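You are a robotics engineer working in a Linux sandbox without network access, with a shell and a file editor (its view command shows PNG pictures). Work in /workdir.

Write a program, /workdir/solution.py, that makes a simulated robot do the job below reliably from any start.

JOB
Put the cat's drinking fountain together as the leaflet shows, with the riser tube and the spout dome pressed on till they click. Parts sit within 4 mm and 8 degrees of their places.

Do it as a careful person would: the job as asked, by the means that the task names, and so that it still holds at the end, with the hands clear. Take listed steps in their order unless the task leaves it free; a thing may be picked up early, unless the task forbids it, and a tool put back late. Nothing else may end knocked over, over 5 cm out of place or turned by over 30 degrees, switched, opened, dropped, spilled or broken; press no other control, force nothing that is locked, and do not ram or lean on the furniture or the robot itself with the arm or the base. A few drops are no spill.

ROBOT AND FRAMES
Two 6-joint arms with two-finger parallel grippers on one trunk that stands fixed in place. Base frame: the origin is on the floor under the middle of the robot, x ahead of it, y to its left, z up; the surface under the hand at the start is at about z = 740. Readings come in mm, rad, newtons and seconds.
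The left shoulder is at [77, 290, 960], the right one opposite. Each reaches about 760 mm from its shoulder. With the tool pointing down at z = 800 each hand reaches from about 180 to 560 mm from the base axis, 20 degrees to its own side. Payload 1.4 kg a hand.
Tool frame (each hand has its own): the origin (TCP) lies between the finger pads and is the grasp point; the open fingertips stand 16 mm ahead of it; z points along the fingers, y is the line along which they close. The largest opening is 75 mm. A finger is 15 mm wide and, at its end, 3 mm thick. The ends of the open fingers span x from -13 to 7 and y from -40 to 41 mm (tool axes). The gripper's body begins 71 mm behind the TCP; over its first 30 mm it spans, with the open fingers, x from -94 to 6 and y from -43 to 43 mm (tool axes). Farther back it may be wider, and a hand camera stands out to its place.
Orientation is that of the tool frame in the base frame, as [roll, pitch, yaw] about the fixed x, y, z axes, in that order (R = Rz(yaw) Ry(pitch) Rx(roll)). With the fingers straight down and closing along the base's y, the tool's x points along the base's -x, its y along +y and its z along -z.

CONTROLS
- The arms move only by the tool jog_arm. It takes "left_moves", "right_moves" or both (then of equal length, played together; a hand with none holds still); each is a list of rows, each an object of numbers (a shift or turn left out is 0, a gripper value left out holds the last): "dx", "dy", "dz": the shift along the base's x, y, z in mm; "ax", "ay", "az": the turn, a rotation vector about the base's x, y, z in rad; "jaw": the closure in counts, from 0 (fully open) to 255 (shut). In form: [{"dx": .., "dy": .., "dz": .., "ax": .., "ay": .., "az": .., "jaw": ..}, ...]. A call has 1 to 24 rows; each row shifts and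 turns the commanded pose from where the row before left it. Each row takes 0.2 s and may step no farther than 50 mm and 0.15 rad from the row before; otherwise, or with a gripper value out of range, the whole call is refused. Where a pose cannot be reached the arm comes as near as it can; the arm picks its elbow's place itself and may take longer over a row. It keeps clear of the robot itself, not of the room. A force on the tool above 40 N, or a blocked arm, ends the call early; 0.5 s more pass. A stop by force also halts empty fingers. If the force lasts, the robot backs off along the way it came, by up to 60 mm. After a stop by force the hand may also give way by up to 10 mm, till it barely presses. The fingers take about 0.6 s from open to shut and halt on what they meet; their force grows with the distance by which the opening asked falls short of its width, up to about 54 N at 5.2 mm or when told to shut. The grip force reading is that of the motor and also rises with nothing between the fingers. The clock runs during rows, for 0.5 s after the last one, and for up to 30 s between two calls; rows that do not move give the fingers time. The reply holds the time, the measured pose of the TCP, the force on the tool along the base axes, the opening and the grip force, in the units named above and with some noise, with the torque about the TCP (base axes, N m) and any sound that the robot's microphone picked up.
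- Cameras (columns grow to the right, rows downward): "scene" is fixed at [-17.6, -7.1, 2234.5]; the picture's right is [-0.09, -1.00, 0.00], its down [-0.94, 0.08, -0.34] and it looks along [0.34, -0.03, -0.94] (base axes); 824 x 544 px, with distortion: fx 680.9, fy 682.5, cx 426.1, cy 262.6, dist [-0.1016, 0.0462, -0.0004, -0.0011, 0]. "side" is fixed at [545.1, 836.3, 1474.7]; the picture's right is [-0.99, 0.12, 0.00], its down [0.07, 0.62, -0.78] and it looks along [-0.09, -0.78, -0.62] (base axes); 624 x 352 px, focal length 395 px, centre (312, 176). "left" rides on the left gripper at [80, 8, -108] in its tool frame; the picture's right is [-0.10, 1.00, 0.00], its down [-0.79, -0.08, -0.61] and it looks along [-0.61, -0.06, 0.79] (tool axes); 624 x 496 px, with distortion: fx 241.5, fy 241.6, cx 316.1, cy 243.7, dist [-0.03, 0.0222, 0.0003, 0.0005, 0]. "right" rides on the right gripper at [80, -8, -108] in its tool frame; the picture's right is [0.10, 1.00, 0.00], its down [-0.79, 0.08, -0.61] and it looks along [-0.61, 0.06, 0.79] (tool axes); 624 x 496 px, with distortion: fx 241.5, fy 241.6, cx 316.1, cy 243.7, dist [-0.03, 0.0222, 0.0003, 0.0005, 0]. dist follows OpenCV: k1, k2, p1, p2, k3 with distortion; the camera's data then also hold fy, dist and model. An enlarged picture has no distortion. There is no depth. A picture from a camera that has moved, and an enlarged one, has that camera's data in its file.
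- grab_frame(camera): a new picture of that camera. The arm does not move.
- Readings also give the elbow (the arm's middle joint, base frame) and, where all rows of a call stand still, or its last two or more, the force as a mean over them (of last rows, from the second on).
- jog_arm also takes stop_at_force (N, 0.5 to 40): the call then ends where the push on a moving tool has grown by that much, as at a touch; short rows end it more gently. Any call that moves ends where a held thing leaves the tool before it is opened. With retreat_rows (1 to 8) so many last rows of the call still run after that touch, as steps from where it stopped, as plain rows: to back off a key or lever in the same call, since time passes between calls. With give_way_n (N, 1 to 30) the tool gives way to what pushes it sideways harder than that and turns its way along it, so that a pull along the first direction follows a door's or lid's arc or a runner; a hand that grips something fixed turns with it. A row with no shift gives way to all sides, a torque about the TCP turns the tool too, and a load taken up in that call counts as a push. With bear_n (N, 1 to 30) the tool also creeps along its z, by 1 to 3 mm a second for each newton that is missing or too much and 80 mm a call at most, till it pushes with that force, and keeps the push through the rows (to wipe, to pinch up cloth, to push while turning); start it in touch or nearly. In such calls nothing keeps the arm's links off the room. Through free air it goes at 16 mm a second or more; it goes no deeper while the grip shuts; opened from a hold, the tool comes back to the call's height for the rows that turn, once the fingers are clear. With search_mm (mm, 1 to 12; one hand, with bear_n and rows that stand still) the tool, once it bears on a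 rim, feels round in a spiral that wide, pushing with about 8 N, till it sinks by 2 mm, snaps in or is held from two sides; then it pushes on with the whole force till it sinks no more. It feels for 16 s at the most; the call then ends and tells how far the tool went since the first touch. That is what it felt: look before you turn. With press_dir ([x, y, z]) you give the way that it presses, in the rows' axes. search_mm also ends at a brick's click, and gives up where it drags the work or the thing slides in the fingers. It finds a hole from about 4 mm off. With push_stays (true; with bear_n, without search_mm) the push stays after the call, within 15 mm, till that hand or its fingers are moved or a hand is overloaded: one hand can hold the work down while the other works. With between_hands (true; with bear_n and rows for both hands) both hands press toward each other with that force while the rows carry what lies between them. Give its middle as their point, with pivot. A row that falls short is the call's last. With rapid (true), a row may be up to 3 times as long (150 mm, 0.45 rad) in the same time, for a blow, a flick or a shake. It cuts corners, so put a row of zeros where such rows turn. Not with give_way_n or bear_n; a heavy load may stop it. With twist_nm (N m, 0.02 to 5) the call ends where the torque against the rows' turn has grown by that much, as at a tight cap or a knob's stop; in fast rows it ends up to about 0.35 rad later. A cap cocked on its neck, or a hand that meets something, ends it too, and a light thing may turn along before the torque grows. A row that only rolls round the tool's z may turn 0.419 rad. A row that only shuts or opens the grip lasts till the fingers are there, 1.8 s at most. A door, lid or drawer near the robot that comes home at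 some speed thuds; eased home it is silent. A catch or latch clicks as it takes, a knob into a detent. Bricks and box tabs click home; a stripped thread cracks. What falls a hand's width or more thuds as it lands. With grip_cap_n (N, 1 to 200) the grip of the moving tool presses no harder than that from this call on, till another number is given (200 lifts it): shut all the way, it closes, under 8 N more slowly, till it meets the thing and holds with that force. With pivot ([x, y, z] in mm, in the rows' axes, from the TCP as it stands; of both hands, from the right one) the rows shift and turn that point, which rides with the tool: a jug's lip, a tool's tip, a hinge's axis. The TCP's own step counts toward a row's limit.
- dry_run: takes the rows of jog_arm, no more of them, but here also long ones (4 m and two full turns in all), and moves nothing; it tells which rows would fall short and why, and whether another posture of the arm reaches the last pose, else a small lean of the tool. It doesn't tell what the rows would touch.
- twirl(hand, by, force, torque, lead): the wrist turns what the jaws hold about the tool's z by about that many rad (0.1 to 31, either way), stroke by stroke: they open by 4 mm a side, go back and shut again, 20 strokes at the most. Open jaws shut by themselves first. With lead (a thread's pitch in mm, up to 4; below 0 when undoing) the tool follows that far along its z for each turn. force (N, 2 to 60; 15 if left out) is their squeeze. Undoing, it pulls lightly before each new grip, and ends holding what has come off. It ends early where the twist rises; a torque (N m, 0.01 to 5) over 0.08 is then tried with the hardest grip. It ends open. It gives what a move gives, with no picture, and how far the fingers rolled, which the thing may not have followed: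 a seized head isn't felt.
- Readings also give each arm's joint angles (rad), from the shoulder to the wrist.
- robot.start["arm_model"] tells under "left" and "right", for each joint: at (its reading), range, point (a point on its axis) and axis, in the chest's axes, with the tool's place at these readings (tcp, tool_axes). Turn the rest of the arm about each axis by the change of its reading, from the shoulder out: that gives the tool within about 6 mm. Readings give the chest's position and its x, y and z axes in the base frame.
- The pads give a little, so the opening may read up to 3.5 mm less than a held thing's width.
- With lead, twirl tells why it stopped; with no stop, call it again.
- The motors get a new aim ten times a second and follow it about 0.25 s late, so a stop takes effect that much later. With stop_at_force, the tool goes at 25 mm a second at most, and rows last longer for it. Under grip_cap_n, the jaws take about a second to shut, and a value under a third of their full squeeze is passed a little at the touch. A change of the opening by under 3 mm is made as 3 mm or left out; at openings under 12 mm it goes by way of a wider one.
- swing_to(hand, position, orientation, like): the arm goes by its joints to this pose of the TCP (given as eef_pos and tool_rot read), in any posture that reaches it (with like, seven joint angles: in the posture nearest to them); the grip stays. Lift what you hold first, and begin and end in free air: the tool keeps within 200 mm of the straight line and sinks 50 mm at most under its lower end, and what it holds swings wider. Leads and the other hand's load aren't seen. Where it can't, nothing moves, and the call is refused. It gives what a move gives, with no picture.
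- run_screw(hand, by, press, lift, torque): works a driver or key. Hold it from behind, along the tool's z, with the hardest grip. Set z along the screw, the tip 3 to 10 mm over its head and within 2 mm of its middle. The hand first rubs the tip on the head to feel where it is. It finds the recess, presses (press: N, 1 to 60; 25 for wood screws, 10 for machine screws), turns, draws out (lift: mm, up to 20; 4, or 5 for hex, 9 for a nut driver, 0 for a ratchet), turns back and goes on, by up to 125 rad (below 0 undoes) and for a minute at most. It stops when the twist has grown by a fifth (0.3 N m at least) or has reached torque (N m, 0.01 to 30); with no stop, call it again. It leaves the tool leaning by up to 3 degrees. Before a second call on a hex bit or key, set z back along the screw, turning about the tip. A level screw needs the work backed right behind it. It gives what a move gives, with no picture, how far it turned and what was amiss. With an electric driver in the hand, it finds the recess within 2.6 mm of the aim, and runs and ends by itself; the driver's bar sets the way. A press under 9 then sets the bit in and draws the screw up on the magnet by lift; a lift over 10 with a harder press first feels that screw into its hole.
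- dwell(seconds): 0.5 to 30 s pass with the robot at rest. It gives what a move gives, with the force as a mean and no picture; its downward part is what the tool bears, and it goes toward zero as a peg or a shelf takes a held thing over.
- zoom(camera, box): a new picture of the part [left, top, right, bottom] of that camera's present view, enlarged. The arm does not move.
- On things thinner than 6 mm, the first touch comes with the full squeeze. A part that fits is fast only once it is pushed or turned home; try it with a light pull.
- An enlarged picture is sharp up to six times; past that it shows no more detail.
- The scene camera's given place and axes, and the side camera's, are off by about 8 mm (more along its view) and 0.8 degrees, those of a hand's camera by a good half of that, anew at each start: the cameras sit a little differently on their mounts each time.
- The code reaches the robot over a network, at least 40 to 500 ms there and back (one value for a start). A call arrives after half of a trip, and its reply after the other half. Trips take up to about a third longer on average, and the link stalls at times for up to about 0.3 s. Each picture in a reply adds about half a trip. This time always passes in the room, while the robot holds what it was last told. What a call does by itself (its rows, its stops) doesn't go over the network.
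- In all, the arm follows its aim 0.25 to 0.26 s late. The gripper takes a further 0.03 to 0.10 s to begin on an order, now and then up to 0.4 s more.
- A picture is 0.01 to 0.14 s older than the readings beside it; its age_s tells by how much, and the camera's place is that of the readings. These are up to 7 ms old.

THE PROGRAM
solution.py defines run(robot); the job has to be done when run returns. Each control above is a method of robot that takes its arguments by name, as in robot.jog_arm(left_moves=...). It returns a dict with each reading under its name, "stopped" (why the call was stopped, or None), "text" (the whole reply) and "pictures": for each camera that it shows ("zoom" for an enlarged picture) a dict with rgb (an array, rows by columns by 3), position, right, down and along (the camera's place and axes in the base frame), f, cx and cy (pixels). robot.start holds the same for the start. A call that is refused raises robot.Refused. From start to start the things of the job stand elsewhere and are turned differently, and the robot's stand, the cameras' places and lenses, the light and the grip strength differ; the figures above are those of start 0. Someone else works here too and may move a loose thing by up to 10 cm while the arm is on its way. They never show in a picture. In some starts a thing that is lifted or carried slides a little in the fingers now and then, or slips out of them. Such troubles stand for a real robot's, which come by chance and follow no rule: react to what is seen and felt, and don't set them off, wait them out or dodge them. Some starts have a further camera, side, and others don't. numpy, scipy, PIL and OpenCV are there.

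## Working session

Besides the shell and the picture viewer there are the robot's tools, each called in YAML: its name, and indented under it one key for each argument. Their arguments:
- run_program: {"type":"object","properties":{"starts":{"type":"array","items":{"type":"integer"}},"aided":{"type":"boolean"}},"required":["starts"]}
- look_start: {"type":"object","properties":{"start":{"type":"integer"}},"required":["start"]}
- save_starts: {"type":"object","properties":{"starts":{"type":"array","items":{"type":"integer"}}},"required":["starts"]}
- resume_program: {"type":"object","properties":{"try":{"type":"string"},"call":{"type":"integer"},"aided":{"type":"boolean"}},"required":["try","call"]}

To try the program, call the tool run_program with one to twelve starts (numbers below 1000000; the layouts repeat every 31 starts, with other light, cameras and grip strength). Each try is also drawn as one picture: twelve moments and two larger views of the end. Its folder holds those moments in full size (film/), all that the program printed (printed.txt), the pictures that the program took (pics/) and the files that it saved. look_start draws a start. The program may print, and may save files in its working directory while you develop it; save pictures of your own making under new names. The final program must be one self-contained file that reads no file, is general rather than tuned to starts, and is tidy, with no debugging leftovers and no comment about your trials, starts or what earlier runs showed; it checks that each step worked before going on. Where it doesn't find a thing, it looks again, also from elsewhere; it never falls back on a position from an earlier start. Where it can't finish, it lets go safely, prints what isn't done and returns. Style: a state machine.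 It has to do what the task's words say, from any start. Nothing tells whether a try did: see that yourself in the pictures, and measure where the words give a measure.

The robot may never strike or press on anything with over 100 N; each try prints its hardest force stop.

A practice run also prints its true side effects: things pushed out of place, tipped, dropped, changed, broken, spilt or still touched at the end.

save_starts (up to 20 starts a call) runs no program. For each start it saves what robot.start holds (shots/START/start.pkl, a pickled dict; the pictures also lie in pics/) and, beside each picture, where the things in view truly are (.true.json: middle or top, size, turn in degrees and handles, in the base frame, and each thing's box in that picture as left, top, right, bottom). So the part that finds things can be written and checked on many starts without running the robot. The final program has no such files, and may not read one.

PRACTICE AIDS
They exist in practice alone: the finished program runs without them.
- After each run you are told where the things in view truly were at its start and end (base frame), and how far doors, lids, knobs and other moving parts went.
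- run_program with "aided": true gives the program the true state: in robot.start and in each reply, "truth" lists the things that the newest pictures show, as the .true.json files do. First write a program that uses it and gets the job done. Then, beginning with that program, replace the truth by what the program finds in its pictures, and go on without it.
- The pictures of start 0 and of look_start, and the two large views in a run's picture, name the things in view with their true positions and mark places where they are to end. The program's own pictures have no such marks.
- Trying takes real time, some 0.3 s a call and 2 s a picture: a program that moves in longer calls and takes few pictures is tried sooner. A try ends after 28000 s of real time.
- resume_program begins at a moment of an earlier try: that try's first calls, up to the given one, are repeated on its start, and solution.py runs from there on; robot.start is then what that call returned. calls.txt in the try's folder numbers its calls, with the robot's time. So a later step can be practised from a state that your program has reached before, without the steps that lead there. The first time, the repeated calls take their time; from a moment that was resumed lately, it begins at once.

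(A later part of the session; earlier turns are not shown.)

```bash
cd /workdir/dev; cat p5_arm.py
```

```text
# ---------------------------------------------------------------- the arms

UPPER, FORE, FORE_BEND, WRIST = 264.0, np.hypot(60, 245), np.arctan2(60, 245), 74.0
WRIST_TO_TCP = np.array([44.0, 0.0, 166.3])
JOINT_LOW = np.array([-2.0, -1.53, FORE_BEND + 0.12, -1.53, -1.53, -2.055])
JOINT_HIGH = np.array([2.0, 2.05, 3.05, 1.53, 1.53, 2.055])
JOINT_PLAY = np.array([0.0045, 0.015, 0.0075, 0.009, 0.0105, 0.007])
JOINT_PACE = np.array([0.07, 0.07, 0.08, 0.08, 0.1, 0.12])
JOINT_STIFFNESS = np.array([70.0, 70.0, 70.0, 14.0, 14.0, 12.0]) * 1000


def forward(root, q):
    fore, hand = q[1] + q[2] - FORE_BEND, q[1] + q[2] + q[3]
    out = 20 + UPPER * np.sin(q[1]) + FORE * np.sin(fore) + WRIST * np.sin(hand)
    up = UPPER * np.cos(q[1]) + FORE * np.cos(fore) + WRIST * np.cos(hand)
    return (flat(*root, q[0]) @ shift(out, 0, up) @ turn('y', hand) @ turn('x', q[4]) @ turn('z', q[5])
            @ shift(*WRIST_TO_TCP))


def inverse(root, poses):
    """Joint angles for any array of tool poses; an arm that falls short is given as straight."""
    axes = poses[..., :3, :3]
    wrist = poses[..., :3, 3] - axes @ WRIST_TO_TCP - root
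    swing = np.arctan2(wrist[..., 1], wrist[..., 0])
    c, s = np.cos(swing)[..., None], np.sin(swing)[..., None]
    ahead, aside = c * axes[..., 0, :] + s * axes[..., 1, :], c * axes[..., 1, :] - s * axes[..., 0, :]
    hand = np.arctan2(ahead[..., 2], axes[..., 2, 2]) % (2 * np.pi)
    out = np.hypot(wrist[..., 0], wrist[..., 1]) - 20 - WRIST * np.sin(hand)
    up = wrist[..., 2] - WRIST * np.cos(hand)
    bend = np.arccos(np.clip((out ** 2 + up ** 2 - UPPER ** 2 - FORE ** 2) / (2 * UPPER * FORE), -1, 1))
    upper = np.arctan2(out, up) - np.arctan2(FORE * np.sin(bend), UPPER + FORE * np.cos(bend))
    return np.stack([swing, upper, bend + FORE_BEND, hand - upper - bend - FORE_BEND,
                     -np.arcsin(np.clip(aside[..., 2], -1, 1)), np.arctan2(aside[..., 0], aside[..., 1])], -1)


def joint_room(q):
    """How far (rad) the nearest joint is from its end; a nearly straight elbow counts as one."""
    return np.minimum(np.minimum(q - JOINT_LOW, JOINT_HIGH - q).min(-1), (q[..., 2] - FORE_BEND - 0.3) / 2)


def pointing(yaw, tilt=0.0):
    """The tool pointing down with its body toward yaw, the fingers swung that way by tilt."""
    return turn('z', yaw) @ turn('y', np.pi - tilt)


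class Arm:
    """One arm. Poses given to it and by it are true ones: the readings put right by the error
    that the hand camera has shown. Commands make up for the play that friction gives each joint."""

    def __init__(self, robot, side):
        self.robot, self.side = robot, side
        self.sign = 1 if side == 'left' else -1
        self.root = np.array(robot.start['arm_model'][side]['point'][0], float) * (1, 1, 0)
        self.root += robot.start['chest position']
        self.error = np.zeros(6)
        self.sag = np.zeros(6)
        self.travel = np.zeros(6)
        self.q, self.snapped = None, False
        self.note(robot.start)
        self.aim = self.read
        self.mount = inv(self.read) @ camera_pose(robot.start['pictures'][side])

    def note(self, reply):
        read = shift(*reply[self.side + '_eef_pos'])
        read[:3, :3] = Rotation.from_euler('xyz', reply[self.side + '_tool_rot']).as_matrix()
        self.set_reading(read)
        self.opening = reply[self.side + '_opening']
        self.force = np.array(reply[self.side + '_wrist_force'])
        self.reply = reply
        self.snapped |= any(sound in reply.get('text', '') for sound in ('snap', 'click'))

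    def set_reading(self, read):
        q = inverse(self.root, read)
        if self.q is not None:
            self.travel += np.abs(q - self.q)
        self.read, self.q = read, q

    def error_axes(self, swing):
        return np.kron(np.eye(2), turn('z', swing)[:3, :3])

    def true_pose(self, q):
        return nudge(forward(self.root, q), self.error_axes(q[0]) @ self.error)

    @property
    def pose(self):
        return nudge(self.read, self.error_axes(self.q[0]) @ self.error)

    def faces(self):
        """Triangles that roughly cover the arm."""
        upper = flat(*self.root, self.q[0]) @ shift(20) @ turn('y', self.q[1])
        fore = upper @ shift(0, 0, UPPER) @ turn('y', self.q[2] - FORE_BEND)
        return np.concatenate([apply(upper, LINK), apply(fore, LINK), apply(self.pose, hand_faces(self.opening))])

    def joints(self, poses):
        """The joint readings at which the tool truly stands at these poses."""
        wrist = poses[..., :3, 3] - poses[..., :3, :3] @ WRIST_TO_TCP - self.root
        swing = np.arctan2(wrist[..., 1], wrist[..., 0])
        around = Rotation.from_rotvec(swing.reshape(-1, 1) * (0, 0, 1)).as_matrix().reshape(*swing.shape, 3, 3)
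        undo = cv2.Rodrigues(-self.error[3:])[0]
        read = poses.copy()
        read[..., :3, :3] = around @ undo @ np.swapaxes(around, -1, -2) @ poses[..., :3, :3]
        read[..., :3, 3] -= around @ self.error[:3]
        return inverse(self.root, read)

    def send(self, aims, jaw=None, rest=0, **options):
        """Commands these poses, a row or more each. Returns why the arm stopped early, if it did."""
        rows, last = [], self.aim
        for aim in aims:
            step = between(last, aim)
            count = int(max(norm(step[:3]) / 48, norm(step[3:]) / 0.145)) + 1
            rows += [dict(zip(('dx', 'dy', 'dz', 'ax', 'ay', 'az'), (step / count).tolist()))] * count
            last = aim
        rows += [{'dx': 0.0}] * max(rest, not rows)
        if jaw is not None:
            rows[0] = dict(rows[0], jaw=int(round(np.clip(255 * (1 - jaw / WIDEST), 0, 255))))
        for first in range(0, len(rows), 24):
            self.note(self.robot.jog_arm(**{self.side + '_moves': rows[first:first + 24]}, **options))
            if self.reply['stopped']:
                self.aim = self.read
                return self.reply['stopped']
        self.aim = last
        return None

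    def command(self, path, **options):
        """Commands these joint angles as they are."""
        return self.send([forward(self.root, np.clip(q, JOINT_LOW - 0.004, JOINT_HIGH + 0.004)) for q in path],
                         **options)

    def follow(self, path, free=True, **options):
        """Moves through joint readings, one a row. In free air it learns how far the joints sag."""
        commands, last, way, before = [], self.q, np.zeros(6), self.q
        for q in path:
            moving = np.abs(q - last) > 0.002
            way = np.where(moving, np.sign(q - last), way)
            last = np.where(moving, q, last)
            commands.append(q + self.sag + way * JOINT_PLAY)
        stopped = self.command(commands, **options)
        if free and not stopped:
            lag = inverse(self.root, self.aim) - self.q - way * JOINT_PLAY
            self.sag += 0.45 * (np.abs(self.q - before) > 0.012) * np.clip(lag - self.sag, -0.02, 0.02)
        return stopped

    def line(self, target, pace, start=None):
        """Joint readings along the straight way to a true pose, gently begun and ended."""
        start = self.pose if start is None else start
        step = between(start, target)
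        count = int(max(norm(step[:3]) / pace, norm(step[3:]) / (0.004 * pace)) * 1.25) + 1
        return self.joints(np.array([nudge(start, step * k) for k in eased(count)]))

    def move(self, target, pace=12.0, **options):
        return self.follow(self.line(target, pace), **options)

    def relax(self, **options):
        """Takes all push off the joints, so that the hand stays where it is."""
        return self.command([self.q + self.sag], **options)

    def slopes(self, point):
        """How a point (tool's frame) and the tool's turn answer to each joint."""
        here = forward(self.root, self.q) @ shift(*point)
        return np.array([between(here, forward(self.root, self.q + 1e-4 * unit) @ shift(*point))
                         for unit in np.eye(6)]).T / 1e-4

    def miss(self, target, point=(0, 0, 0)):
        return between(self.pose @ shift(*point), target @ shift(*point))

    def lead_for(self, force, point):
        """How far the commands must lead the joints for that force (N) at a point of the tool."""
        return self.slopes(point)[:3].T @ force / JOINT_STIFFNESS

    def lower(self, target, depth):
        """Goes to a pose, and from there straight down by depth, where it may meet something."""
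        return self.follow([*self.line(target, 4), *self.line(shift(0, 0, -depth) @ target, 4, target)], free=False)

    def stir(self, point, aside, radius):
        """Bears down lightly while the wrist draws a spiral, with a point of the tool, about a
        spot that lies aside (x, y) from it."""
        wrist = np.linalg.inv(self.slopes(point)[:2, 3:5])
        middle = self.q + self.sag + self.lead_for(np.array([0, 0, -3.0]), point)
        middle += np.r_[0, JOINT_PLAY[1], 0, wrist @ np.clip(aside, -2, 2), 0]
        path = []
        for k in range(23):
            swing = np.array([np.cos(0.9 * k), np.sin(0.9 * k)])
            size = norm(wrist) * 0.7 * radius * (k + 1) / 23 + JOINT_PLAY[3:5] * 1.9
            path.append(middle + np.r_[0, 0, 0, swing * size, 0.012 * np.sin(0.55 * k)])
        return self.command([*path, middle])

    def press(self, point):
        """Presses straight down with a point of the tool, ever harder, till something snaps or the
        command leads by as much as the robot allows."""
        for force in range(4, 33, 2):
            lead = self.lead_for(np.array([0, 0, -force]), point)
            if lead[1] > 0.175 or self.command([self.q + self.sag + lead], rest=2) or self.snapped:
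                break
        return self.command([self.q + self.sag + lead * k for k in (0.6, 0.3, 0.1)])


def eased(count):
    """Fractions of a way, one a row, that start and end slowly."""
    speed = np.minimum(np.minimum(np.arange(1, count + 1), np.arange(count, 0, -1)), 2.5)
    return np.cumsum(speed) / speed.sum()
```

```bash
cd /workdir/dev; cat p6_world.py
```

```text
# ---------------------------------------------------------------- what is known of the room

SIDES = ('left', 'right')
FRAMES = (*SIDES, 'left camera', 'right camera', 'scene camera', 'fingers', *SHAPES)
FIT_FLOOR = spread(0.12, 0.12)


def skew(v):
    return np.array([[0, -v[2], v[1]], [v[2], 0, -v[0]], [-v[1], v[0], 0]])


class World:
    """A Kalman filter over all poses. A frame's pose is kept in its parent's axes: a loose part's
    in the room's (parent None), a held part's in the tool's, a fitted part's in the tank's."""

    def __init__(self, robot):
        self.robot = robot
        self.arms = {side: Arm(robot, side) for side in SIDES}
        self.slot = {name: slice(6 * k, 6 * k + 6) for k, name in enumerate(FRAMES)}
        self.cov = np.zeros((6 * len(FRAMES),) * 2)
        self.parent, self.local = dict.fromkeys(SIDES), {}
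        self.shapes, self.table = dict(SHAPES), np.zeros((0, 2))
        for side, arm in self.arms.items():
            self.loosen(side, spread(5, 3))
            self.put(side + ' camera', side, arm.mount, spread(4.5, 0.5))
        self.put('scene camera', None, camera_pose(robot.start['pictures']['scene']), spread(10, 0.8))

    def things(self):
        return [name for name in SHAPES if name in self.local]

    def children(self, parent):
        return [name for name in self.things() if self.parent[name] == parent]

    def pose(self, name):
        if name is None:
            return np.eye(4)
        if name in self.arms:
            return self.arms[name].pose
        return self.pose(self.parent[name]) @ self.local[name]

    def put(self, name, parent, local, cov):
        self.parent[name], self.local[name] = parent, local
        self.cov[self.slot[name]] = self.cov[:, self.slot[name]] = 0
        self.loosen(name, cov)

    def hand_over(self, name, parent, cov):
        self.put(name, parent, inv(self.pose(parent)) @ self.pose(name), cov)

    def loosen(self, name, cov):
        self.cov[self.slot[name], self.slot[name]] += cov

    def forget(self, name):
        self.local.pop(name, None)

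    def slopes(self, name, point):
        """How a frame moves at this point of the room with each number of the state."""
        slopes = np.zeros((6, len(self.cov)))
        while name is not None:
            axes = turn('z', self.arms[name].q[0]) if name in self.arms else self.pose(self.parent[name])
            axes, lever = axes[:3, :3], point - self.pose(name)[:3, 3]
            slopes[:, self.slot[name]] = np.block([[axes, -skew(lever) @ axes], [0 * axes, axes]])
            name = self.parent[name]
        return slopes

    def relative(self, name, other):
        """The slopes and the covariance of a frame's pose as seen from another."""
        point = self.pose(name)[:3, 3]
        slopes = self.slopes(name, point) - self.slopes(other, point)
        return slopes, slopes @ self.cov @ slopes.T + spread(0.02, 0.01)

    def learn(self, name, camera, fit):
        """Takes in a fit that was made with this filter's pose and covariance as its prior."""
        slopes, cov = self.relative(name, camera)
        pull = (fit.info + np.linalg.inv(cov)) @ between(self.pose(name), fit.pose)
        damp = np.linalg.inv(np.eye(6) + fit.info @ FIT_FLOOR)
        info, pull = damp @ fit.info, damp @ pull
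        gain = self.cov @ slopes.T @ np.linalg.inv(np.eye(6) + info @ cov)
        step = gain @ pull
        self.cov -= gain @ info @ slopes @ self.cov
        self.cov = (self.cov + self.cov.T) / 2
        for side, arm in self.arms.items():
            arm.error += step[self.slot[side]]
        for frame in self.local:
            self.local[frame] = nudge(self.local[frame], step[self.slot[frame]])

    def age(self, side):
        """An arm's error changes as it travels, and by the backlash of its joints."""
        arm = self.arms[side]
        way = norm(arm.travel * (400, 400, 300, 240, 170, 80))
        backlash = np.minimum(arm.travel[[4, 0, 1]] * (100, 300, 150), (0.4, 1.8, 0.7))
        self.loosen(side, spread(backlash + min(0.015 * way, 4), min(0.15 * backlash.max() + 0.004 * way, 1.5)))
        arm.travel = np.zeros(6)

    # ------------------------------------------------------------ pictures

    def pixels(self, source, points):
        """Where points of the room show in the plain picture of 'left', 'right' or 'scene'."""
        lens = self.robot.start['pictures'][source]
        seen = apply(inv(self.pose(source + ' camera')), points)
        rays = np.clip(seen[:, :2] / np.maximum(seen[:, 2:], 1), -1.5, 1.5)
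        square = (rays ** 2).sum(1, keepdims=True)
        bend = lens.get('dist', (0, 0))
        return rays * (1 + bend[0] * square + bend[1] * square ** 2) * lens['f'] + (lens['cx'], lens['cy'])

    def view(self, source, points, margin):
        """An enlarged picture of these points and margin mm around them."""
        lens = self.robot.start['pictures'][source]
        size = np.array(lens['rgb'].shape[1::-1])
        pixels = self.pixels(source, points)
        border = margin * lens['f'] / norm(points - self.pose(source + ' camera')[:3, 3]).min()
        low, high = np.clip(pixels.min(0) - border, 0, size), np.clip(pixels.max(0) + border, 0, size)
        half = size / 2 * max(((high - low) / size).max(), 1 / 6)
        middle = np.clip((low + high) / 2, half, size - half)
        box = np.r_[middle - half, middle + half].round().astype(int).tolist()
        picture = self.robot.zoom(camera=source, box=box)['pictures']['zoom']
        if source in self.arms:
            arm = self.arms[source]
            arm.set_reading(camera_pose(picture) @ inv(arm.mount))
            self.age(source)
        return View(picture, self.pose(source + ' camera'))

    def corners(self, names):
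        return np.concatenate([apply(self.pose(name), SHAPES[name].corners) for name in names])

    def screen(self, name, points, view):
        """The triangles that may hide a thing that lies within these points."""
        pixels = view.project(points)
        low, high = pixels.min(0) - 40, pixels.max(0) + 40
        faces = [TRUNK, *(arm.faces() for arm in self.arms.values())]
        for other in self.things():
            pixels = view.project(self.corners([other]))
            if other != name and (pixels.max(0) > low).all() and (pixels.min(0) < high).all():
                faces.append(apply(self.pose(other), self.shapes[other].faces))
        return np.concatenate(faces)

    def measure(self, name, source, view):
        """Fits a thing in a view, and learns from the fit if it is a good one."""
        camera = source + ' camera'
        view.pose = self.pose(camera)
        cov = self.relative(name, camera)[1]
        fit = locate(view, self.shapes[name], self.pose(name), cov, self.screen(name, self.corners([name]), view))
        if fit.is_good:
            self.learn(name, camera, fit)
        return fit

    def look(self, source, names, others=(), margin=5.0):
        """One picture of the named things, in which the others are fitted too, as far as they show.
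        Gives the names of all that were found."""
        if source in self.arms:
            self.age(source)
        doubt = max(np.trace(self.relative(name, source + ' camera')[1][:3, :3]) for name in names)
        view = self.view(source, self.corners(names), margin + 2 * np.sqrt(doubt))
        shown = [name for name in (*others, *names) if view.contains(view.project(self.corners([name]))).any()]
        return {name for name in shown if self.measure(name, source, view).is_good}

    def calibrate(self, side):
        """Finds how the hand's camera sits, from where the fingers show. Gives the match."""
        arm, camera = self.arms[side], side + ' camera'
        shape = Shape(finger_solids(arm.opening), (), (-0.6, -0.3, -0.1), 2.0)
        shape.shade[:] = 0
        view = self.view(side, apply(arm.pose, shape.corners[shape.corners[:, 2] > -45]), 12)
        self.put('fingers', side, np.eye(4), spread(0.05, 0.05))
        fit = locate(view, shape, arm.pose, self.relative('fingers', camera)[1], apply(arm.pose, HAND_BODY))
        if fit.match > 0.35:
            self.learn('fingers', camera, fit)
        return fit.match
```

```bash
cd /workdir/dev; cat p7_plan.py
```

```text
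# ---------------------------------------------------------------- room for the hand

MARGINS = np.array([0, 1, 2, 3, 5, 8, 12, 20])


class Relief:
    """A height map of things (shape, pose) that stand on a floor, grown by several margins."""

    def __init__(self, members, floor=TABLE, low=(0, -800), size=(1100, 1600)):
        self.floor, self.low = floor, np.array(low)
        heights = np.zeros(size, np.uint8)
        faces = np.concatenate([np.zeros((0, 3, 3))] + [apply(pose, shape.faces) for shape, pose in members])
        faces = faces[np.cross(faces[:, 1] - faces[:, 0], faces[:, 2] - faces[:, 0])[:, 2] > 0.01]
        tops = np.clip(faces[..., 2].max(1) - floor, 0, 255).round()
        for k in np.argsort(tops):
            corners = ((faces[k, :, 1::-1] - self.low[::-1]) * 16).round().astype(np.int32)
            cv2.fillConvexPoly(heights, corners, tops[k], shift=4)
        layers = [heights]
        for grow in np.diff(MARGINS):
            layers.append(cv2.dilate(layers[-1], cv2.getStructuringElement(cv2.MORPH_ELLIPSE, (2 * grow + 1,) * 2)))
        self.layers = np.stack(layers, -1)

    def cells(self, points):
        index = np.clip((points[..., :2] - self.low + 0.5).astype(int), 0, np.array(self.layers.shape[:2]) - 1)
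        return self.layers[index[..., 0], index[..., 1]]

    def is_bare(self, points):
        """Whether nothing stands within the widest margin of sets of points (..., n, 3)."""
        return (self.cells(points)[..., -1] == 0).all(-1)

    def needed_lift(self, points, margin):
        """How far sets of points (..., n, 3) must rise to be clear by that margin."""
        heights = self.cells(points)[..., np.searchsorted(MARGINS, margin)]
        return (heights + self.floor + margin - points[..., 2]).max(-1)

    def clearance(self, points):
        """The widest of the margins that sets of points (..., n, 3) keep; -1 if they touch."""
        room = points[..., 2:] - self.floor
        clear = (self.cells(points) + MARGINS * 0.7 <= room).all(-2)
        return np.r_[-1, MARGINS][clear.sum(-1)]


def hand_points(opening):
    """Points on those sides of the hand that may meet something, in the tool's frame."""
    points = []
    for z in (16, 12, 8, 3, -2, -8, -14, -20, -27, -34, -41, -48, -55, -62):
        x0, x1, y0, y1 = (np.interp(z, FINGER[:, 0], FINGER[:, k]) for k in range(1, 5))
        for x in np.linspace(x0, x1, 3 if z > -10 else 5):
            points += [(x, side * (opening / 2 + y), z) for side in (1, -1) for y in (y0, y1)]
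    points += [(x, y, -60) for x in np.linspace(-98, 8, 12) for y in np.linspace(-46, 46, 9)]
    points += [(x, y, z) for x in (-98, 8) for y in (-46, 0, 46) for z in (-80, -100)]
    points += [(x, y, -114) for x in range(0, 80, 10) for y in (-12, 12)]
    for middle, radius in (((89, 0, -120), 22), ((-44, 0, -166), 50), ((-44, 0, -215), 45)):
        points += list(middle + radius * np.vstack([np.eye(3), -np.eye(3)]))
    return np.array(points, float)


def carried(poses, points):
    """Sets of points (..., n, 3) put into the room by poses (..., 4, 4)."""
    return points @ np.swapaxes(poses[..., :3, :3], -1, -2) + poses[..., None, :3, 3]


def underside(shape, step=9.0):
    """Points that cover a shape's footprint, at its lowest level."""
    low, high = shape.corners.min(0), shape.corners.max(0)
    x, y = (np.linspace(low[k], high[k], int((high[k] - low[k]) / step) + 2) for k in range(2))
    return np.array([(a, b, 0.0) for a in x for b in y])


# ---------------------------------------------------------------- grips

TILTS = (-15, 0, 12, 24, 36, 48)


def grip_pose(middle, yaw, offset, tilt):
    """The tool's pose with its pads at middle; a tilted finger reaches no deeper than an upright one."""
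    deeper = 8 * np.cos(tilt) + max(7 * np.sin(tilt), -3.6 * np.sin(tilt)) - 8
    return flat(*middle, yaw) @ shift(offset, 0, deeper) @ pointing(0, tilt) @ shift(2, 0, -8)


def grips(*holds):
    """Ways to hold a part: the tool's pose in the part's frame, the width held, and a cost."""
    return [(grip_pose(middle, rad(yaw), offset, rad(tilt)), width, abs(offset) / 25 + ((tilt - 8) / 30) ** 2)
            for middle, yaws, width, offsets in holds for yaw in yaws for offset in offsets for tilt in TILTS]


ROUND = range(0, 360, 15)
GRIPS = {
    'tank': grips(*[((0, y, 72), (0, 180), 3, (0,)) for y in (-73.5, 73.5)],
                  *[((x, 0, 72), (90, 270), 3, (0,)) for x in (-83.5, 83.5)]),
    'pump': grips(((0, 0, 22), (90, 270), 44, (0, -6)), ((0, 0, 22), (0, 180), 36, (0, -10))),
    'foam': grips(((0, 0, 20), (90,), 44, (0, -4)), ((0, 0, 20), (0,), 22, (0, -12))),
    'cover': grips(((0, 0, 27), (90, 270), 58, (0, -12, -24))),
    'riser': grips(((0, 0, 68), (0,), 16, (0,))),
    'deck': grips(((0, AXIS_Y, 14.5), ROUND, 28, (0,))),
    'filter': grips(((0, 0, 16), (0,), 46, (0, -12, -28))),
    'plate': grips(((0, AXIS_Y, 20), ROUND, 32, (0,))),
    'dome': grips(((0, 0, 20.5), (0,), 50, (0,))),
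}
# A block may be taken askew by these angles: the closing fingers square it.
TWISTS = dict.fromkeys(('pump', 'foam', 'cover', 'filter'), rad([0, -9, 9, -18, 18]))
# Into how many equal turns about its axis a part looks and fits the same.
SYMMETRY = {'foam': 2, 'filter': 2, 'riser': 24, 'dome': 24}

# ---------------------------------------------------------------- planning

SHELF_EDGE, SHELF_TOP = 140.0, 960.0
LEG_COST = 4.0
OPEN_TO_TAKE, OPEN_TO_LEAVE = 20.0, 9.0


def reach_cost(arm, tools):
    """What it costs an arm to work at tool poses and above them; infinite where it can't."""
    room = np.minimum(joint_room(arm.joints(tools)), joint_room(arm.joints(shift(0, 0, 60) @ tools)))
    return np.where(room > 0.07, 2.5 * np.maximum(1 - room / 0.3, 0) ** 2, np.inf)


def crowding(clearance):
    return np.where(clearance >= 2, np.maximum(3 / np.maximum(clearance, 1) - 0.3, 0), np.inf)


def tank_relief(names):
    """The tank with these parts in their places, in its own frame."""
    members = [(SHAPES['tank'], np.eye(4))] + [(SHAPES[name], PLACES[name]) for name in names]
    return Relief(members, 0, (-250, -250), (500, 500))


class Room:
    """The free space as it is known, without some things and what is in them."""

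    def __init__(self, world, without=()):
        self.world = world
        names = [name for name in world.things() if name not in without and world.parent[name] not in without]
        self.relief = Relief([(SHAPES[name], world.pose(name)) for name in names])
        self.left, self.right = max(world.table[:, 1].max(), 420) + 30, min(world.table[:, 1].min(), -420) - 30

    def clearance(self, points):
        shelf = ((points[..., 0] < SHELF_EDGE) & (points[..., 2] < SHELF_TOP)).any(-1)
        return np.where(shelf, -1, self.relief.clearance(points))

    def astray(self, points):
        """A cost for going sideways past all known things, where a wall may stand."""
        beyond = np.maximum(points[..., 1].max(-1) - self.left, self.right - points[..., 1].min(-1))
        return (np.maximum(beyond, 0) / 25) ** 2

    def cost(self, points):
        return crowding(self.clearance(points)) + self.astray(points)

    def spots(self, name):
        """Poses at which a part would stand free on the table."""
        yaws = np.arange(0, 2 * np.pi / SYMMETRY.get(name, 1) - 0.01, rad(15))
        poses = np.array([flat(x, y, TABLE, yaw) for x in range(250, 640, 25) for y in range(-400, 401, 25)
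                          for yaw in yaws])
        planes = ConvexHull(self.world.table).equations
        outline = carried(poses, underside(SHAPES[name], 999))
        poses = poses[(outline[..., :2] @ planes[:, :2].T + planes[:, 2] < 0).all((1, 2))]
        return poses[self.relief.is_bare(carried(poses, underside(SHAPES[name], 15)))]

    def way(self, arm, target, points):
        """Joint readings, a row each, of a clear way to a pose; None if there is none."""
        best, goal = (np.inf, None), arm.joints(target)
        low = min(arm.pose[2, 3], target[2, 3])
        for pull, rise in itertools.product((0, 60, 140), (0, 40, 80, 120, 170, 230)):
            stops = [arm.q, raised(arm, arm.pose, low + rise, pull), raised(arm, target, low + rise, pull), goal]
            if any(q is None for q in stops):
                continue
            path = np.concatenate([a + np.outer(eased(int(np.abs((b - a) / JOINT_PACE).max()) + 2), b - a)
                                   for a, b in zip(stops, stops[1:]) if np.abs(b - a).max() > 1e-3] or [[goal]])
            swept = carried(np.array([arm.true_pose(q) for q in path]), points)
            clear = self.clearance(swept)
            ends = np.minimum(norm(swept - swept[0]).max(-1), norm(swept - swept[-1]).max(-1))
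            wanted = np.minimum(20, min(clear[0], clear[-1]) + ends / 4)
            cost = 0.02 * len(path) + np.maximum(wanted - clear, 0).max() + self.astray(swept).max()
            if cost < best[0] and not ((clear < 0) & (ends > 30)).any():
                best = cost, path
        return best[1]


def raised(arm, pose, level, pull):
    """The joints for a pose lifted to a level and drawn toward the shoulder by pull, or as needed."""
    inward = arm.root[:2] - pose[:2, 3]
    poses = [shift(*inward / norm(inward) * way, max(level - pose[2, 3], 0)) @ pose
             for way in range(pull, pull + 150, 10) if way == 0 or norm(inward) - way > 220]
    return next((q for q in map(arm.joints, poses) if joint_room(q) > 0.0), None)


Leg = collections.namedtuple('Leg', 'side take grip width target final')


class Planner:
    """Finds how to bring a part to a goal: at once, or with stops on the table to change the grip
    or the hand. Costs are kept by pose, arm, turn of the part's symmetry and grip."""

    def __init__(self, world, name, without=()):
        self.world, self.name, self.room = world, name, Room(world, (name, *without))
        self.holder = world.parent[name] if world.parent[name] in SIDES else None
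        own = [(inv(world.local[name]), world.arms[self.holder].opening, 0)] if self.holder else []
        self.grips, self.widths, self.costs = (np.array(column) for column in zip(*GRIPS[name], *own))
        count = SYMMETRY.get(name, 1)
        self.turns = np.array([turn('z', 2 * np.pi * k / count) for k in range(count)])
        self.tools = self.turns[:, None] @ self.grips
        self.twists = TWISTS.get(name, np.zeros(1))

    def hands(self, spare):
        points = {width: hand_points(min(width + spare, WIDEST)) for width in set(self.widths)}
        return np.array([points[width] for width in self.widths])

    def rough(self, poses, wanted=True):
        """Costs of reach alone."""
        wanted = np.broadcast_to(wanted, self.tools.shape[:2])
        costs = np.full((len(poses), 2, *wanted.shape), np.inf)
        for k, arm in enumerate(self.world.arms.values()):
            costs[:, k, wanted] = reach_cost(arm, poses[:, None] @ self.tools[wanted])
        return costs + self.costs / 2

    def exact(self, pose, spare=OPEN_TO_TAKE):
        return self.rough(pose[None])[0] + self.room.cost(carried(pose @ self.tools, self.hands(spare)))

    def taking(self):
        """The poses as which the part may be taken, one for each twist, and their costs."""
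        poses = np.array([self.world.pose(self.name) @ turn('z', twist) for twist in self.twists])
        return poses, np.array([self.exact(pose) + 15 * twist ** 2 for pose, twist in zip(poses, self.twists)])

    def view_cost(self):
        """A tray hides the tank from the camera unless the camera is on the collar's side."""
        if self.name not in ('deck', 'plate'):
            return 0.0
        aside = np.abs(np.arctan2(self.tools[..., 1, 1], self.tools[..., 0, 1]))
        return np.where(aside < rad(62), 2.0 * aside ** 2, np.inf)

    def fitting(self):
        """Costs of the grips inside the tank, wherever that stands."""
        relief = tank_relief(list(PLACES)[:list(PLACES).index(self.name)])
        points = carried(PLACES[self.name] @ self.tools, self.hands(OPEN_TO_LEAVE))
        return crowding(relief.clearance(points)) + self.view_cost()

    def route(self, goal):
        """The first leg of the best route; None if there is no route."""
        takes = self.taking()[1]
        if self.holder:
            takes[:] = np.inf
            takes[0, SIDES.index(self.holder), 0, -1] = 0
        poses = np.array([self.world.pose(self.name), goal])
        costs = np.array([takes.min(0), self.exact(goal, OPEN_TO_LEAVE) + self.view_cost()])
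        if costs.min(2).sum(0).min() > LEG_COST + 1:
            spots = thinned(self.room.spots(self.name), 700)
            poses, costs = np.concatenate([poses, spots]), np.concatenate([costs, self.rough(spots)])
        checked = {0, 1}
        while True:
            legs = cheapest(costs.min(2))
            unchecked = {node for node, _, _ in legs} - checked
            if not unchecked:
                break
            for node in unchecked:
                costs[node] = self.exact(poses[node])
            checked |= unchecked
        if not legs:
            return None
        node, arm, grip = legs[0]
        first, last = (costs[k, arm, :, grip].argmin() for k in (0, node))
        twist, held = self.twists[takes[:, arm, first, grip].argmin()], self.tools[first, grip]
        target = poses[node] @ self.turns[last] @ inv(self.turns[first])
        return Leg(SIDES[arm], turn('z', twist) @ held, held, self.widths[grip], target, node == 1)


def thinned(poses, most):
    return poses[np.random.default_rng(0).permutation(len(poses))[:most]]


def cheapest(costs):
    """Legs (pose, arm, grip) from pose 0 to pose 1, given each pose's cost with each arm and grip."""
    to_go = np.full(len(costs), np.inf)
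    to_go[1] = 0
    stages = [to_go]
    for _ in range(2):
        held = (costs + to_go[:, None, None]).min(0)
        to_go = np.minimum(to_go, (costs + held).min((1, 2)) + LEG_COST)
        to_go[0] = np.inf
        stages.append(to_go)
    legs, node = [], 0
    for to_go in stages[::-1]:
        total = costs[node] + costs + to_go[:, None, None]
        if node != 1 and np.isfinite(total.min()):
            legs.append(np.unravel_index(total.argmin(), total.shape))
            node = legs[-1][0]
    return legs


def trip_cost(take, fit):
    """The likely cost of bringing a part in, from the costs (..., arm, grip) at its two ends."""
    same_hand = (take.min(-1) + fit.min(-1)).min(-1) + LEG_COST + 1
    other_hand = np.minimum(take.min((-2, -1)), 40) + np.minimum(fit.min((-2, -1)), 40) + 2.5 * LEG_COST
    return np.minimum(np.minimum((take + fit).min((-2, -1)), same_hand), other_hand)


def best_tank_pose(world, names):
    """Where the tank should stand so that these parts go in most easily; None if it does already."""
    mover, tank = Planner(world, 'tank'), tank_relief(['riser'])
    poses = np.concatenate([[world.pose('tank')], thinned(mover.room.spots('tank'), 1200)])
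    take = mover.exact(poses[0])
    moving = np.minimum((take + mover.rough(poses)).min((1, 2, 3)), take.min() + LEG_COST + 2) + LEG_COST
    moving[0] = 0
    parts, bound = [], moving.copy()
    for k, name in enumerate(names):
        planner = Planner(world, name, ('tank', *names[:k]))
        (starts, take), inside = planner.taking(), planner.fitting()
        fit = (planner.rough(poses @ PLACES[name], np.isfinite(inside)) + inside).min(2)
        usable = np.isfinite(take).any(1)
        hands = carried(starts[:, None, None] @ planner.tools, planner.hands(OPEN_TO_TAKE))[usable]
        parts.append((take, usable, hands, fit))
        bound += trip_cost(take.min((0, 2)), fit)
    best = (np.inf, 0)
    for k in [0, *np.argsort(bound)[:150]]:
        if bound[k] < best[0]:
            total = moving[k]
            for take, usable, hands, fit in parts:
                hindrance = np.zeros(usable.shape)
                hindrance[usable] = crowding(tank.clearance(apply(inv(poses[k]), hands)))
                total += trip_cost((take + hindrance[:, None]).min((0, 2)), fit[k])
            best = min(best, (total, k))
    return poses[best[1]] if best[1] else None
```

```bash
cd /workdir/dev; cat p8_find.py p9_job.py
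```

```text
# ---------------------------------------------------------------- finding things

# Colours against the table's: log red / green, log blue / green, log brightness; then their spreads.
COLOURS = {
    'cover': (-1.0, 0.33, 0.0, 0.3, 0.15, 0.7), 'foam': (-0.08, -0.65, 0.2, 0.12, 0.25, 0.7),
    'dome': (-0.66, 0.68, -0.05, 0.2, 0.17, 0.7), 'riser': (-0.6, 0.65, -0.2, 0.2, 0.17, 0.7),
    'tank': (-0.23, 0.33, 0.35, 0.07, 0.11, 0.6), 'leaflet': (-0.23, 0.33, 0.5, 0.07, 0.11, 0.6),
    'deck': (-0.31, 0.41, 0.33, 0.06, 0.09, 0.35), 'plate': (-0.22, 0.31, 0.06, 0.06, 0.09, 0.3),
    'filter': (-0.24, 0.37, 0.1, 0.09, 0.13, 0.9), 'stand': (-0.26, 0.41, 0.14, 0.07, 0.1, 0.35),
    'pump': (-0.23, 0.37, -0.7, 0.1, 0.14, 0.5),
}
COLOURFUL = ('cover', 'foam', 'dome', 'riser')
WOOD = (0, 0, 0, 0.12, 0.17, 0.8)
CELL = 4.0
AREA = np.stack(np.meshgrid(np.arange(160, 960, CELL), np.arange(-640, 720, CELL), indexing='ij'), -1)


def resting(name, tipped):
    """The part's pose when it lies so tipped on a level at height 0, with its middle over the origin."""
    corners = apply(tipped, SHAPES[name].corners)
    middle = (corners.min(0) + corners.max(0)) / 2
    return shift(-middle[0], -middle[1], -corners[:, 2].min()) @ tipped


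# The ways in which a thing may stand or lie. Riser and dome may stand on the drying stand.
RESTS = {name: [np.eye(4)] for name in SHAPES}
RESTS['riser'] = [shift(0, 0, 6)]
RESTS['dome'] = [shift(0, 0, 2), resting('dome', turn('y', rad(51.6)))]


def standing_doubt(name, pose, mm, degrees):
    """The covariance of a thing that rests on the table. A round thing's turn is nothing to learn."""
    if SYMMETRY.get(name, 1) < 24:
        return spread((mm, mm, 0.5), (0.3, 0.3, degrees))
    return spread((mm, mm, 4), (0.5, 0.5, 0.01) if lean_of(pose) < 0.1 else (2, 2, degrees))


def colours_of(view):
    logs = np.log(view.level(0) + 4)
    return np.dstack([logs[..., 0] - logs[..., 1], logs[..., 2] - logs[..., 1], logs.mean(2)])


def silhouette(view, faces):
    """A mask of the pixels that these triangles cover."""
    mask = np.zeros(view.rgb.shape[:2], np.uint8)
    faces = faces[apply(inv(view.pose), faces)[..., 2].min(1) > 20]
    for corners in view.project(faces).round().astype(np.int32):
        cv2.fillConvexPoly(mask, corners, 1)
    return mask > 0


def grown(mask, pixels):
    return cv2.dilate(mask.astype(np.uint8), np.ones((2 * pixels + 1,) * 2)) > 0


def area_at(z):
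    return np.dstack([AREA, np.full(AREA.shape[:2], z)])


class Search:
    """One picture of the whole table, in which things are sought by colour and then by outline."""

    def __init__(self, world, source):
        self.world, self.source, self.camera = world, source, source + ' camera'
        self.view = world.view(source, area_at(TABLE)[::20, ::20].reshape(-1, 3), 0)
        pixels = self.view.project(area_at(TABLE)[25:115:2, 60:270:2]).reshape(-1, 2)
        columns, rows = pixels[self.view.contains(pixels)].astype(int).T
        colours = colours_of(self.view)[rows, columns]
        warmth = colours[:, 0] - colours[:, 1]
        self.table = np.median(colours[warmth >= 0.75 * np.percentile(warmth, 85)], 0)

    def likeness(self, view, colour):
        mean, width = np.split(np.float32(colour), 2)
        return np.exp(-0.5 * (((colours_of(view) - self.table - mean) / width) ** 2).sum(2))

    def spots(self, name, count):
        """The places (x, y) where a patch of the thing's colour and size shows best on the table."""
        world, view, size = self.world, self.view, np.ptp(SHAPES[name].corners, axis=0)
        view.pose = world.pose(self.camera)
        like, wood = self.likeness(view, COLOURS[name]), self.likeness(view, WOOD)
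        known = [apply(world.pose(other), SHAPES[other].faces) for other in world.things()
                 if other != name and (other in COLOURFUL or name not in COLOURFUL)]
        if name not in COLOURFUL:
            known += [TRUNK, *(arm.faces() for arm in world.arms.values())]
        like[grown(silhouette(view, np.concatenate([np.zeros((0, 3, 3)), *known])), 3)] = 0
        pixels = view.project(area_at(TABLE + size[2] / 2)).astype(np.float32)
        like, wood = (cv2.remap(image, pixels[..., 0], pixels[..., 1], cv2.INTER_LINEAR) for image in (like, wood))
        inner, outer = (int(side / CELL) | 1 for side in (0.8 * size[:2].min(), norm(size[:2]) + 0.7 * size[2] + 20))
        score = cv2.blur(like, (inner, inner)) - cv2.blur(like, (outer, outer))
        if name == 'leaflet':
            score *= AREA[..., 0] > 640
        elif name not in COLOURFUL:
            score *= np.minimum(cv2.blur(wood, (outer, outer)) / 0.4, 1)
        crests = np.argwhere(score >= cv2.dilate(score, np.ones((inner + 4, inner + 4))))
        crests = crests[np.argsort(-score[tuple(crests.T)])[:count]]
        return [AREA[i, j] for i, j in crests if score[i, j] > max(0.3 * score.max(), 0.03)]

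    def best_turn(self, name, view, spot, reach):
        """The best (worth, pose) of a thing near a spot, of all the ways it may rest and be turned."""
        world, shape, found = self.world, SHAPES[name], []
        view.pose = world.pose(self.camera)
        screen = world.screen(name, apply(shift(*spot, TABLE), 1.6 * shape.corners), view)
        for rest in RESTS[name]:
            turns = 360 if lean_of(rest) > 0.1 else 360 // SYMMETRY.get(name, 1)
            for yaw in range(-126, -53, 4) if name == 'leaflet' else range(0, turns, 15 if turns < 20 else 9):
                found += [(score, rest, pose) for score, pose in
                          slide(view, shape, flat(*spot, TABLE, rad(yaw)) @ rest, reach, screen)]
        best, like, wood = (0.0, np.eye(4)), self.likeness(view, COLOURS[name]), self.likeness(view, WOOD)
        for _, rest, pose in sorted(found, key=lambda item: -item[0])[:6]:
            fit = refine(view, shape, settled(view, shape, rest, pose), spread(8, (2, 2, 6)), screen)
            inside = silhouette(view, apply(fit.pose, shape.faces))
            round_it = grown(inside, 7) & ~grown(inside, 2)
            signs = [fit.share / 0.6, like[inside].sum() / (0.3 * inside.sum() + 1),
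                     (wood[inside] < 0.5).sum() / (0.9 * inside.sum() + 1),
                     (1 - like if name in COLOURFUL else wood)[round_it].sum() / (0.35 * round_it.sum() + 1)]
            worth = fit.match * np.minimum(signs, 1).prod()
            if worth > best[0]:
                best = worth, settled(view, shape, rest, fit.pose)
        return best

    def guesses(self, name):
        reach = 10 + 0.14 * np.ptp(SHAPES[name].corners, axis=0).max()
        found = [self.best_turn(name, self.view, spot, reach) for spot in self.spots(name, 4)]
        return [pose for worth, pose in sorted(found, key=lambda item: -item[0])[:2] if worth > 0.25]

    def find(self, name):
        """Seeks a thing, makes sure of it in an enlarged picture and enters it. Says whether it could."""
        world = self.world
        for guess in self.guesses(name):
            view = world.view(self.source, apply(guess, SHAPES[name].corners), 25)
            worth, pose = self.best_turn(name, view, guess[:2, 3], 20)
            if worth > 0.45:
                world.put(name, None, pose, standing_doubt(name, pose, 30, 10))
                if world.measure(name, self.source, view).is_good:
                    return True
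                world.forget(name)
        return False


def settled(view, shape, rest, pose):
    """The pose that looks like the given one and rests on the table."""
    middle = shape.corners.mean(0)
    standing = flat(0, 0, TABLE, yaw_of(pose @ inv(rest))) @ rest
    there = view.on_level(view.project(apply(pose, middle)), apply(standing, middle)[2])
    return shift(*there - apply(standing, middle)) @ standing

# ---------------------------------------------------------------- the job

# How high above its place each part meets the openings that it has to pass.
ENTRIES = {'pump': (9.5,), 'foam': (9.5,), 'cover': (9.5,), 'riser': (12,), 'deck': (68, 31),
           'filter': (5.3,), 'plate': (43, 6), 'dome': (14,)}
# The point of a part that has to be right at an opening, where it is not the part's origin.
GUIDES = {'deck': (0, AXIS_Y, 0), 'plate': (0, AXIS_Y, 0)}
PRESSED = ('riser', 'dome')
MOST_TRIES = 10


class Setback(Exception):
    """Something went otherwise than planned."""


class Job:
    """The state machine. Each state is a method that returns the name of the next state."""

    def __init__(self, robot):
        self.world = World(robot)
        self.arms = self.world.arms
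        self.fitted, self.tries = [], collections.Counter()
        self.name = self.goal = self.leg = self.arm = None
        self.tank_is_set = False

    def run(self, state='prepare'):
        while state:
            try:
                state = getattr(self, state)()
            except Setback as setback:
                print(f'{self.name}: {setback}')
                state = 'recover'

    # ------------------------------------------------------------ helpers

    def guard(self, stopped):
        if stopped:
            raise Setback(stopped)

    def travel(self, arm, target, **options):
        """Takes a hand, with what it holds, round all things to a pose."""
        held = self.world.children(arm.side)
        points = [hand_points(max(arm.opening, options.get('jaw', 0)))]
        points += [apply(self.world.local[name], underside(SHAPES[name])) for name in held]
        path = Room(self.world, held).way(arm, target, np.concatenate(points))
        if path is None:
            raise Setback('no clear way')
        self.guard(arm.follow(path, **options))
        for name in held:
            self.world.loosen(name, spread(1.5, 3))

    def park(self, arm):
        pose = shift(235, arm.sign * 385, 1020) @ pointing(arm.sign * 0.5)
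        if norm(arm.miss(pose)[:3]) > 40:
            self.travel(arm, pose)

    def rise(self, height):
        """Lifts the working hand straight up, as far as it reaches."""
        arm = self.arm
        targets = [shift(0, 0, height * k) @ arm.pose for k in (1, 0.8, 0.6, 0.4, 0.2)]
        self.guard(arm.move(next((pose for pose in targets if joint_room(arm.joints(pose)) > 0), targets[-1])))

    def tool_for(self, pose, above=0.0):
        return shift(0, 0, above) @ pose @ inv(self.world.local[self.name])

    def seat(self):
        """Where the part in hand belongs, by what is known of the tank and of what guides the part."""
        world = self.world
        seat = world.pose('tank') @ self.place
        if self.name == 'riser':
            axis = apply(world.pose('pump'), (0, 8, 40))
        elif self.name in ('deck', 'plate', 'dome'):
            axis = apply(world.pose('riser'), (0, 0, 85))
        else:
            return seat
        return shift(*(axis - apply(seat, GUIDES.get(self.name, (0, 0, 0))))[:2]) @ seat

    def height(self):
        """How high the part's highest lower corner stands above its place."""
        corners = apply(self.world.pose(self.name), underside(SHAPES[self.name], 999))
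        return apply(inv(self.seat()), corners)[:, 2].max()

    def look_at_work(self, margin=30):
        if self.world.parent[self.name] in SIDES:
            self.world.loosen(self.name, spread(0.3, 0.5))
        found = self.world.look(self.arm.side, [self.name], ['tank', *self.fitted], margin)
        if self.name not in found:
            raise Setback('not seen in the hand')
        return found

    # ------------------------------------------------------------ states

    def prepare(self):
        for side, arm in self.arms.items():
            for opening in (WIDEST, 30):
                arm.send([], jaw=opening, rest=3)
                self.world.calibrate(side)
        return 'survey'

    def choose(self):
        left = [name for name in PLACES if name not in self.fitted]
        if not left:
            return 'finish'
        pose = None if self.tank_is_set else best_tank_pose(self.world, left)
        self.tank_is_set = pose is None
        self.name, self.goal = (left[0], None) if pose is None else ('tank', pose)
        return 'plan'

    def plan(self):
        self.tries[self.name] += 1
        if self.tries[self.name] > MOST_TRIES:
            return 'finish'
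        goal = self.world.pose('tank') @ PLACES[self.name] if self.goal is None else self.goal
        self.leg = Planner(self.world, self.name).route(goal)
        if self.leg is None:
            return 'finish'
        self.arm = self.arms[self.leg.side]
        self.place = inv(self.world.pose('tank')) @ self.leg.target
        return 'carry' if self.world.parent[self.name] in SIDES else 'take'

    def take(self):
        world, arm, name, leg = self.world, self.arm, self.name, self.leg
        for other in self.arms.values():
            if other is not arm:
                self.park(other)
        top = SHAPES[name].corners[:, 2].max() - leg.take[2, 3] + TIP
        self.travel(arm, shift(0, 0, top + 35) @ world.pose(name) @ leg.take, jaw=min(leg.width + OPEN_TO_TAKE, WIDEST))
        for above in (top + 8, 0):
            if name not in world.look(arm.side, [name]):
                raise Setback('not where it was')
            self.guard(arm.move(shift(0, 0, above) @ world.pose(name) @ leg.take, 8))
        miss = arm.miss(world.pose(name) @ leg.take)
        if miss[2] < -5:
            raise Setback('the fingers met something')
        self.guard(arm.relax(jaw=0.8 * leg.width if name == 'foam' else 0, rest=5))
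        if name == 'foam':
            world.shapes[name] = SHAPES[name].squashed(1 + np.abs(leg.grip[:3, 1]) * (arm.opening / leg.width - 1))
        elif abs(arm.opening - leg.width + 1) > 4.5:
            raise Setback('the grip is wrong')
        local = inv(arm.pose) @ world.pose(name) @ leg.take @ inv(leg.grip)
        world.put(name, arm.side, shift(0, inv(leg.grip)[1, 3] - local[1, 3]) @ local, spread((2, 1.5, 2), 3))
        self.rise(35)
        if name not in world.look(arm.side, [name]):
            raise Setback('not seen in the hand')
        return 'carry'

    def carry(self):
        if self.goal is None and self.leg.final:
            above = max(ENTRIES[self.name][0] + 25, 100 - self.place[2, 3])
            self.travel(self.arm, self.tool_for(self.seat(), above))
            self.look_at_work(120)
            return 'fit'
        self.travel(self.arm, self.tool_for(self.leg.target, 25))
        return 'set_down'

    def set_down(self):
        world, arm, name = self.world, self.arm, self.name
        world.look(arm.side, [name])
        self.guard(arm.move(self.tool_for(self.leg.target, -8), 6, free=False))
        self.let_go()
        pose = world.pose(name)
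        world.put(name, None, flat(pose[0, 3], pose[1, 3], TABLE, yaw_of(pose)), spread((4, 4, 0.3), (0.2, 0.2, 3)))
        self.rise(50)
        if name not in world.look(arm.side, [name]):
            raise Setback('not where it was put')
        if self.leg.final:
            self.tank_is_set = True
            return 'choose'
        return 'plan'

    def let_go(self):
        self.arm.relax()
        self.arm.send([], jaw=min(self.leg.width + OPEN_TO_LEAVE, WIDEST), rest=2)
        self.world.shapes[self.name] = SHAPES[self.name]

    def fit(self):
        self.arm.snapped = False
        for entry in ENTRIES[self.name]:
            if not any(self.enter(entry) for _ in range(4)):
                raise Setback('does not go in')
        if self.name in PRESSED:
            return 'press'
        self.guard(self.arm.move(self.tool_for(self.seat(), -6), 5, free=False))
        return 'release'

    def enter(self, entry):
        """Lines the part up over an opening and lowers it. Says whether it went in."""
        arm, guide = self.arm, GUIDES.get(self.name, (0, 0, 0))
        for _ in range(4):
            self.guard(arm.move(self.tool_for(self.seat(), entry + 7), 8))
            self.look_at_work()
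            point = apply(self.world.local[self.name], guide)
            miss = arm.miss(self.tool_for(self.seat(), entry + 7), point)
            if norm(miss[:2]) < 2.5 and norm(miss[3:]) < rad(1.5):
                break
        self.guard(arm.lower(self.tool_for(self.seat(), entry + 2), 12))
        for radius in (0, 3):
            if radius:
                self.guard(arm.stir(point, arm.miss(self.tool_for(self.seat()), point)[:2], radius))
            self.look_at_work()
            if self.height() < entry - 3:
                return True
        self.guard(arm.move(self.tool_for(self.seat(), entry + 14), 8))
        return False

    def press(self):
        self.guard(self.arm.press(self.world.local[self.name][:3, 3]))
        if not self.arm.snapped:
            raise Setback('no click')
        return 'release'

    def release(self):
        world, name = self.world, self.name
        self.let_go()
        world.hand_over(name, 'tank', spread(1.2, 1.5))
        self.rise(max(TABLE + 135 - self.arm.pose[2, 3], 40))
        self.look_at_work(60)
        self.fitted.append(name)
        return 'choose'

    def recover(self):
        return 'finish'

    def finish(self):
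        return None
```

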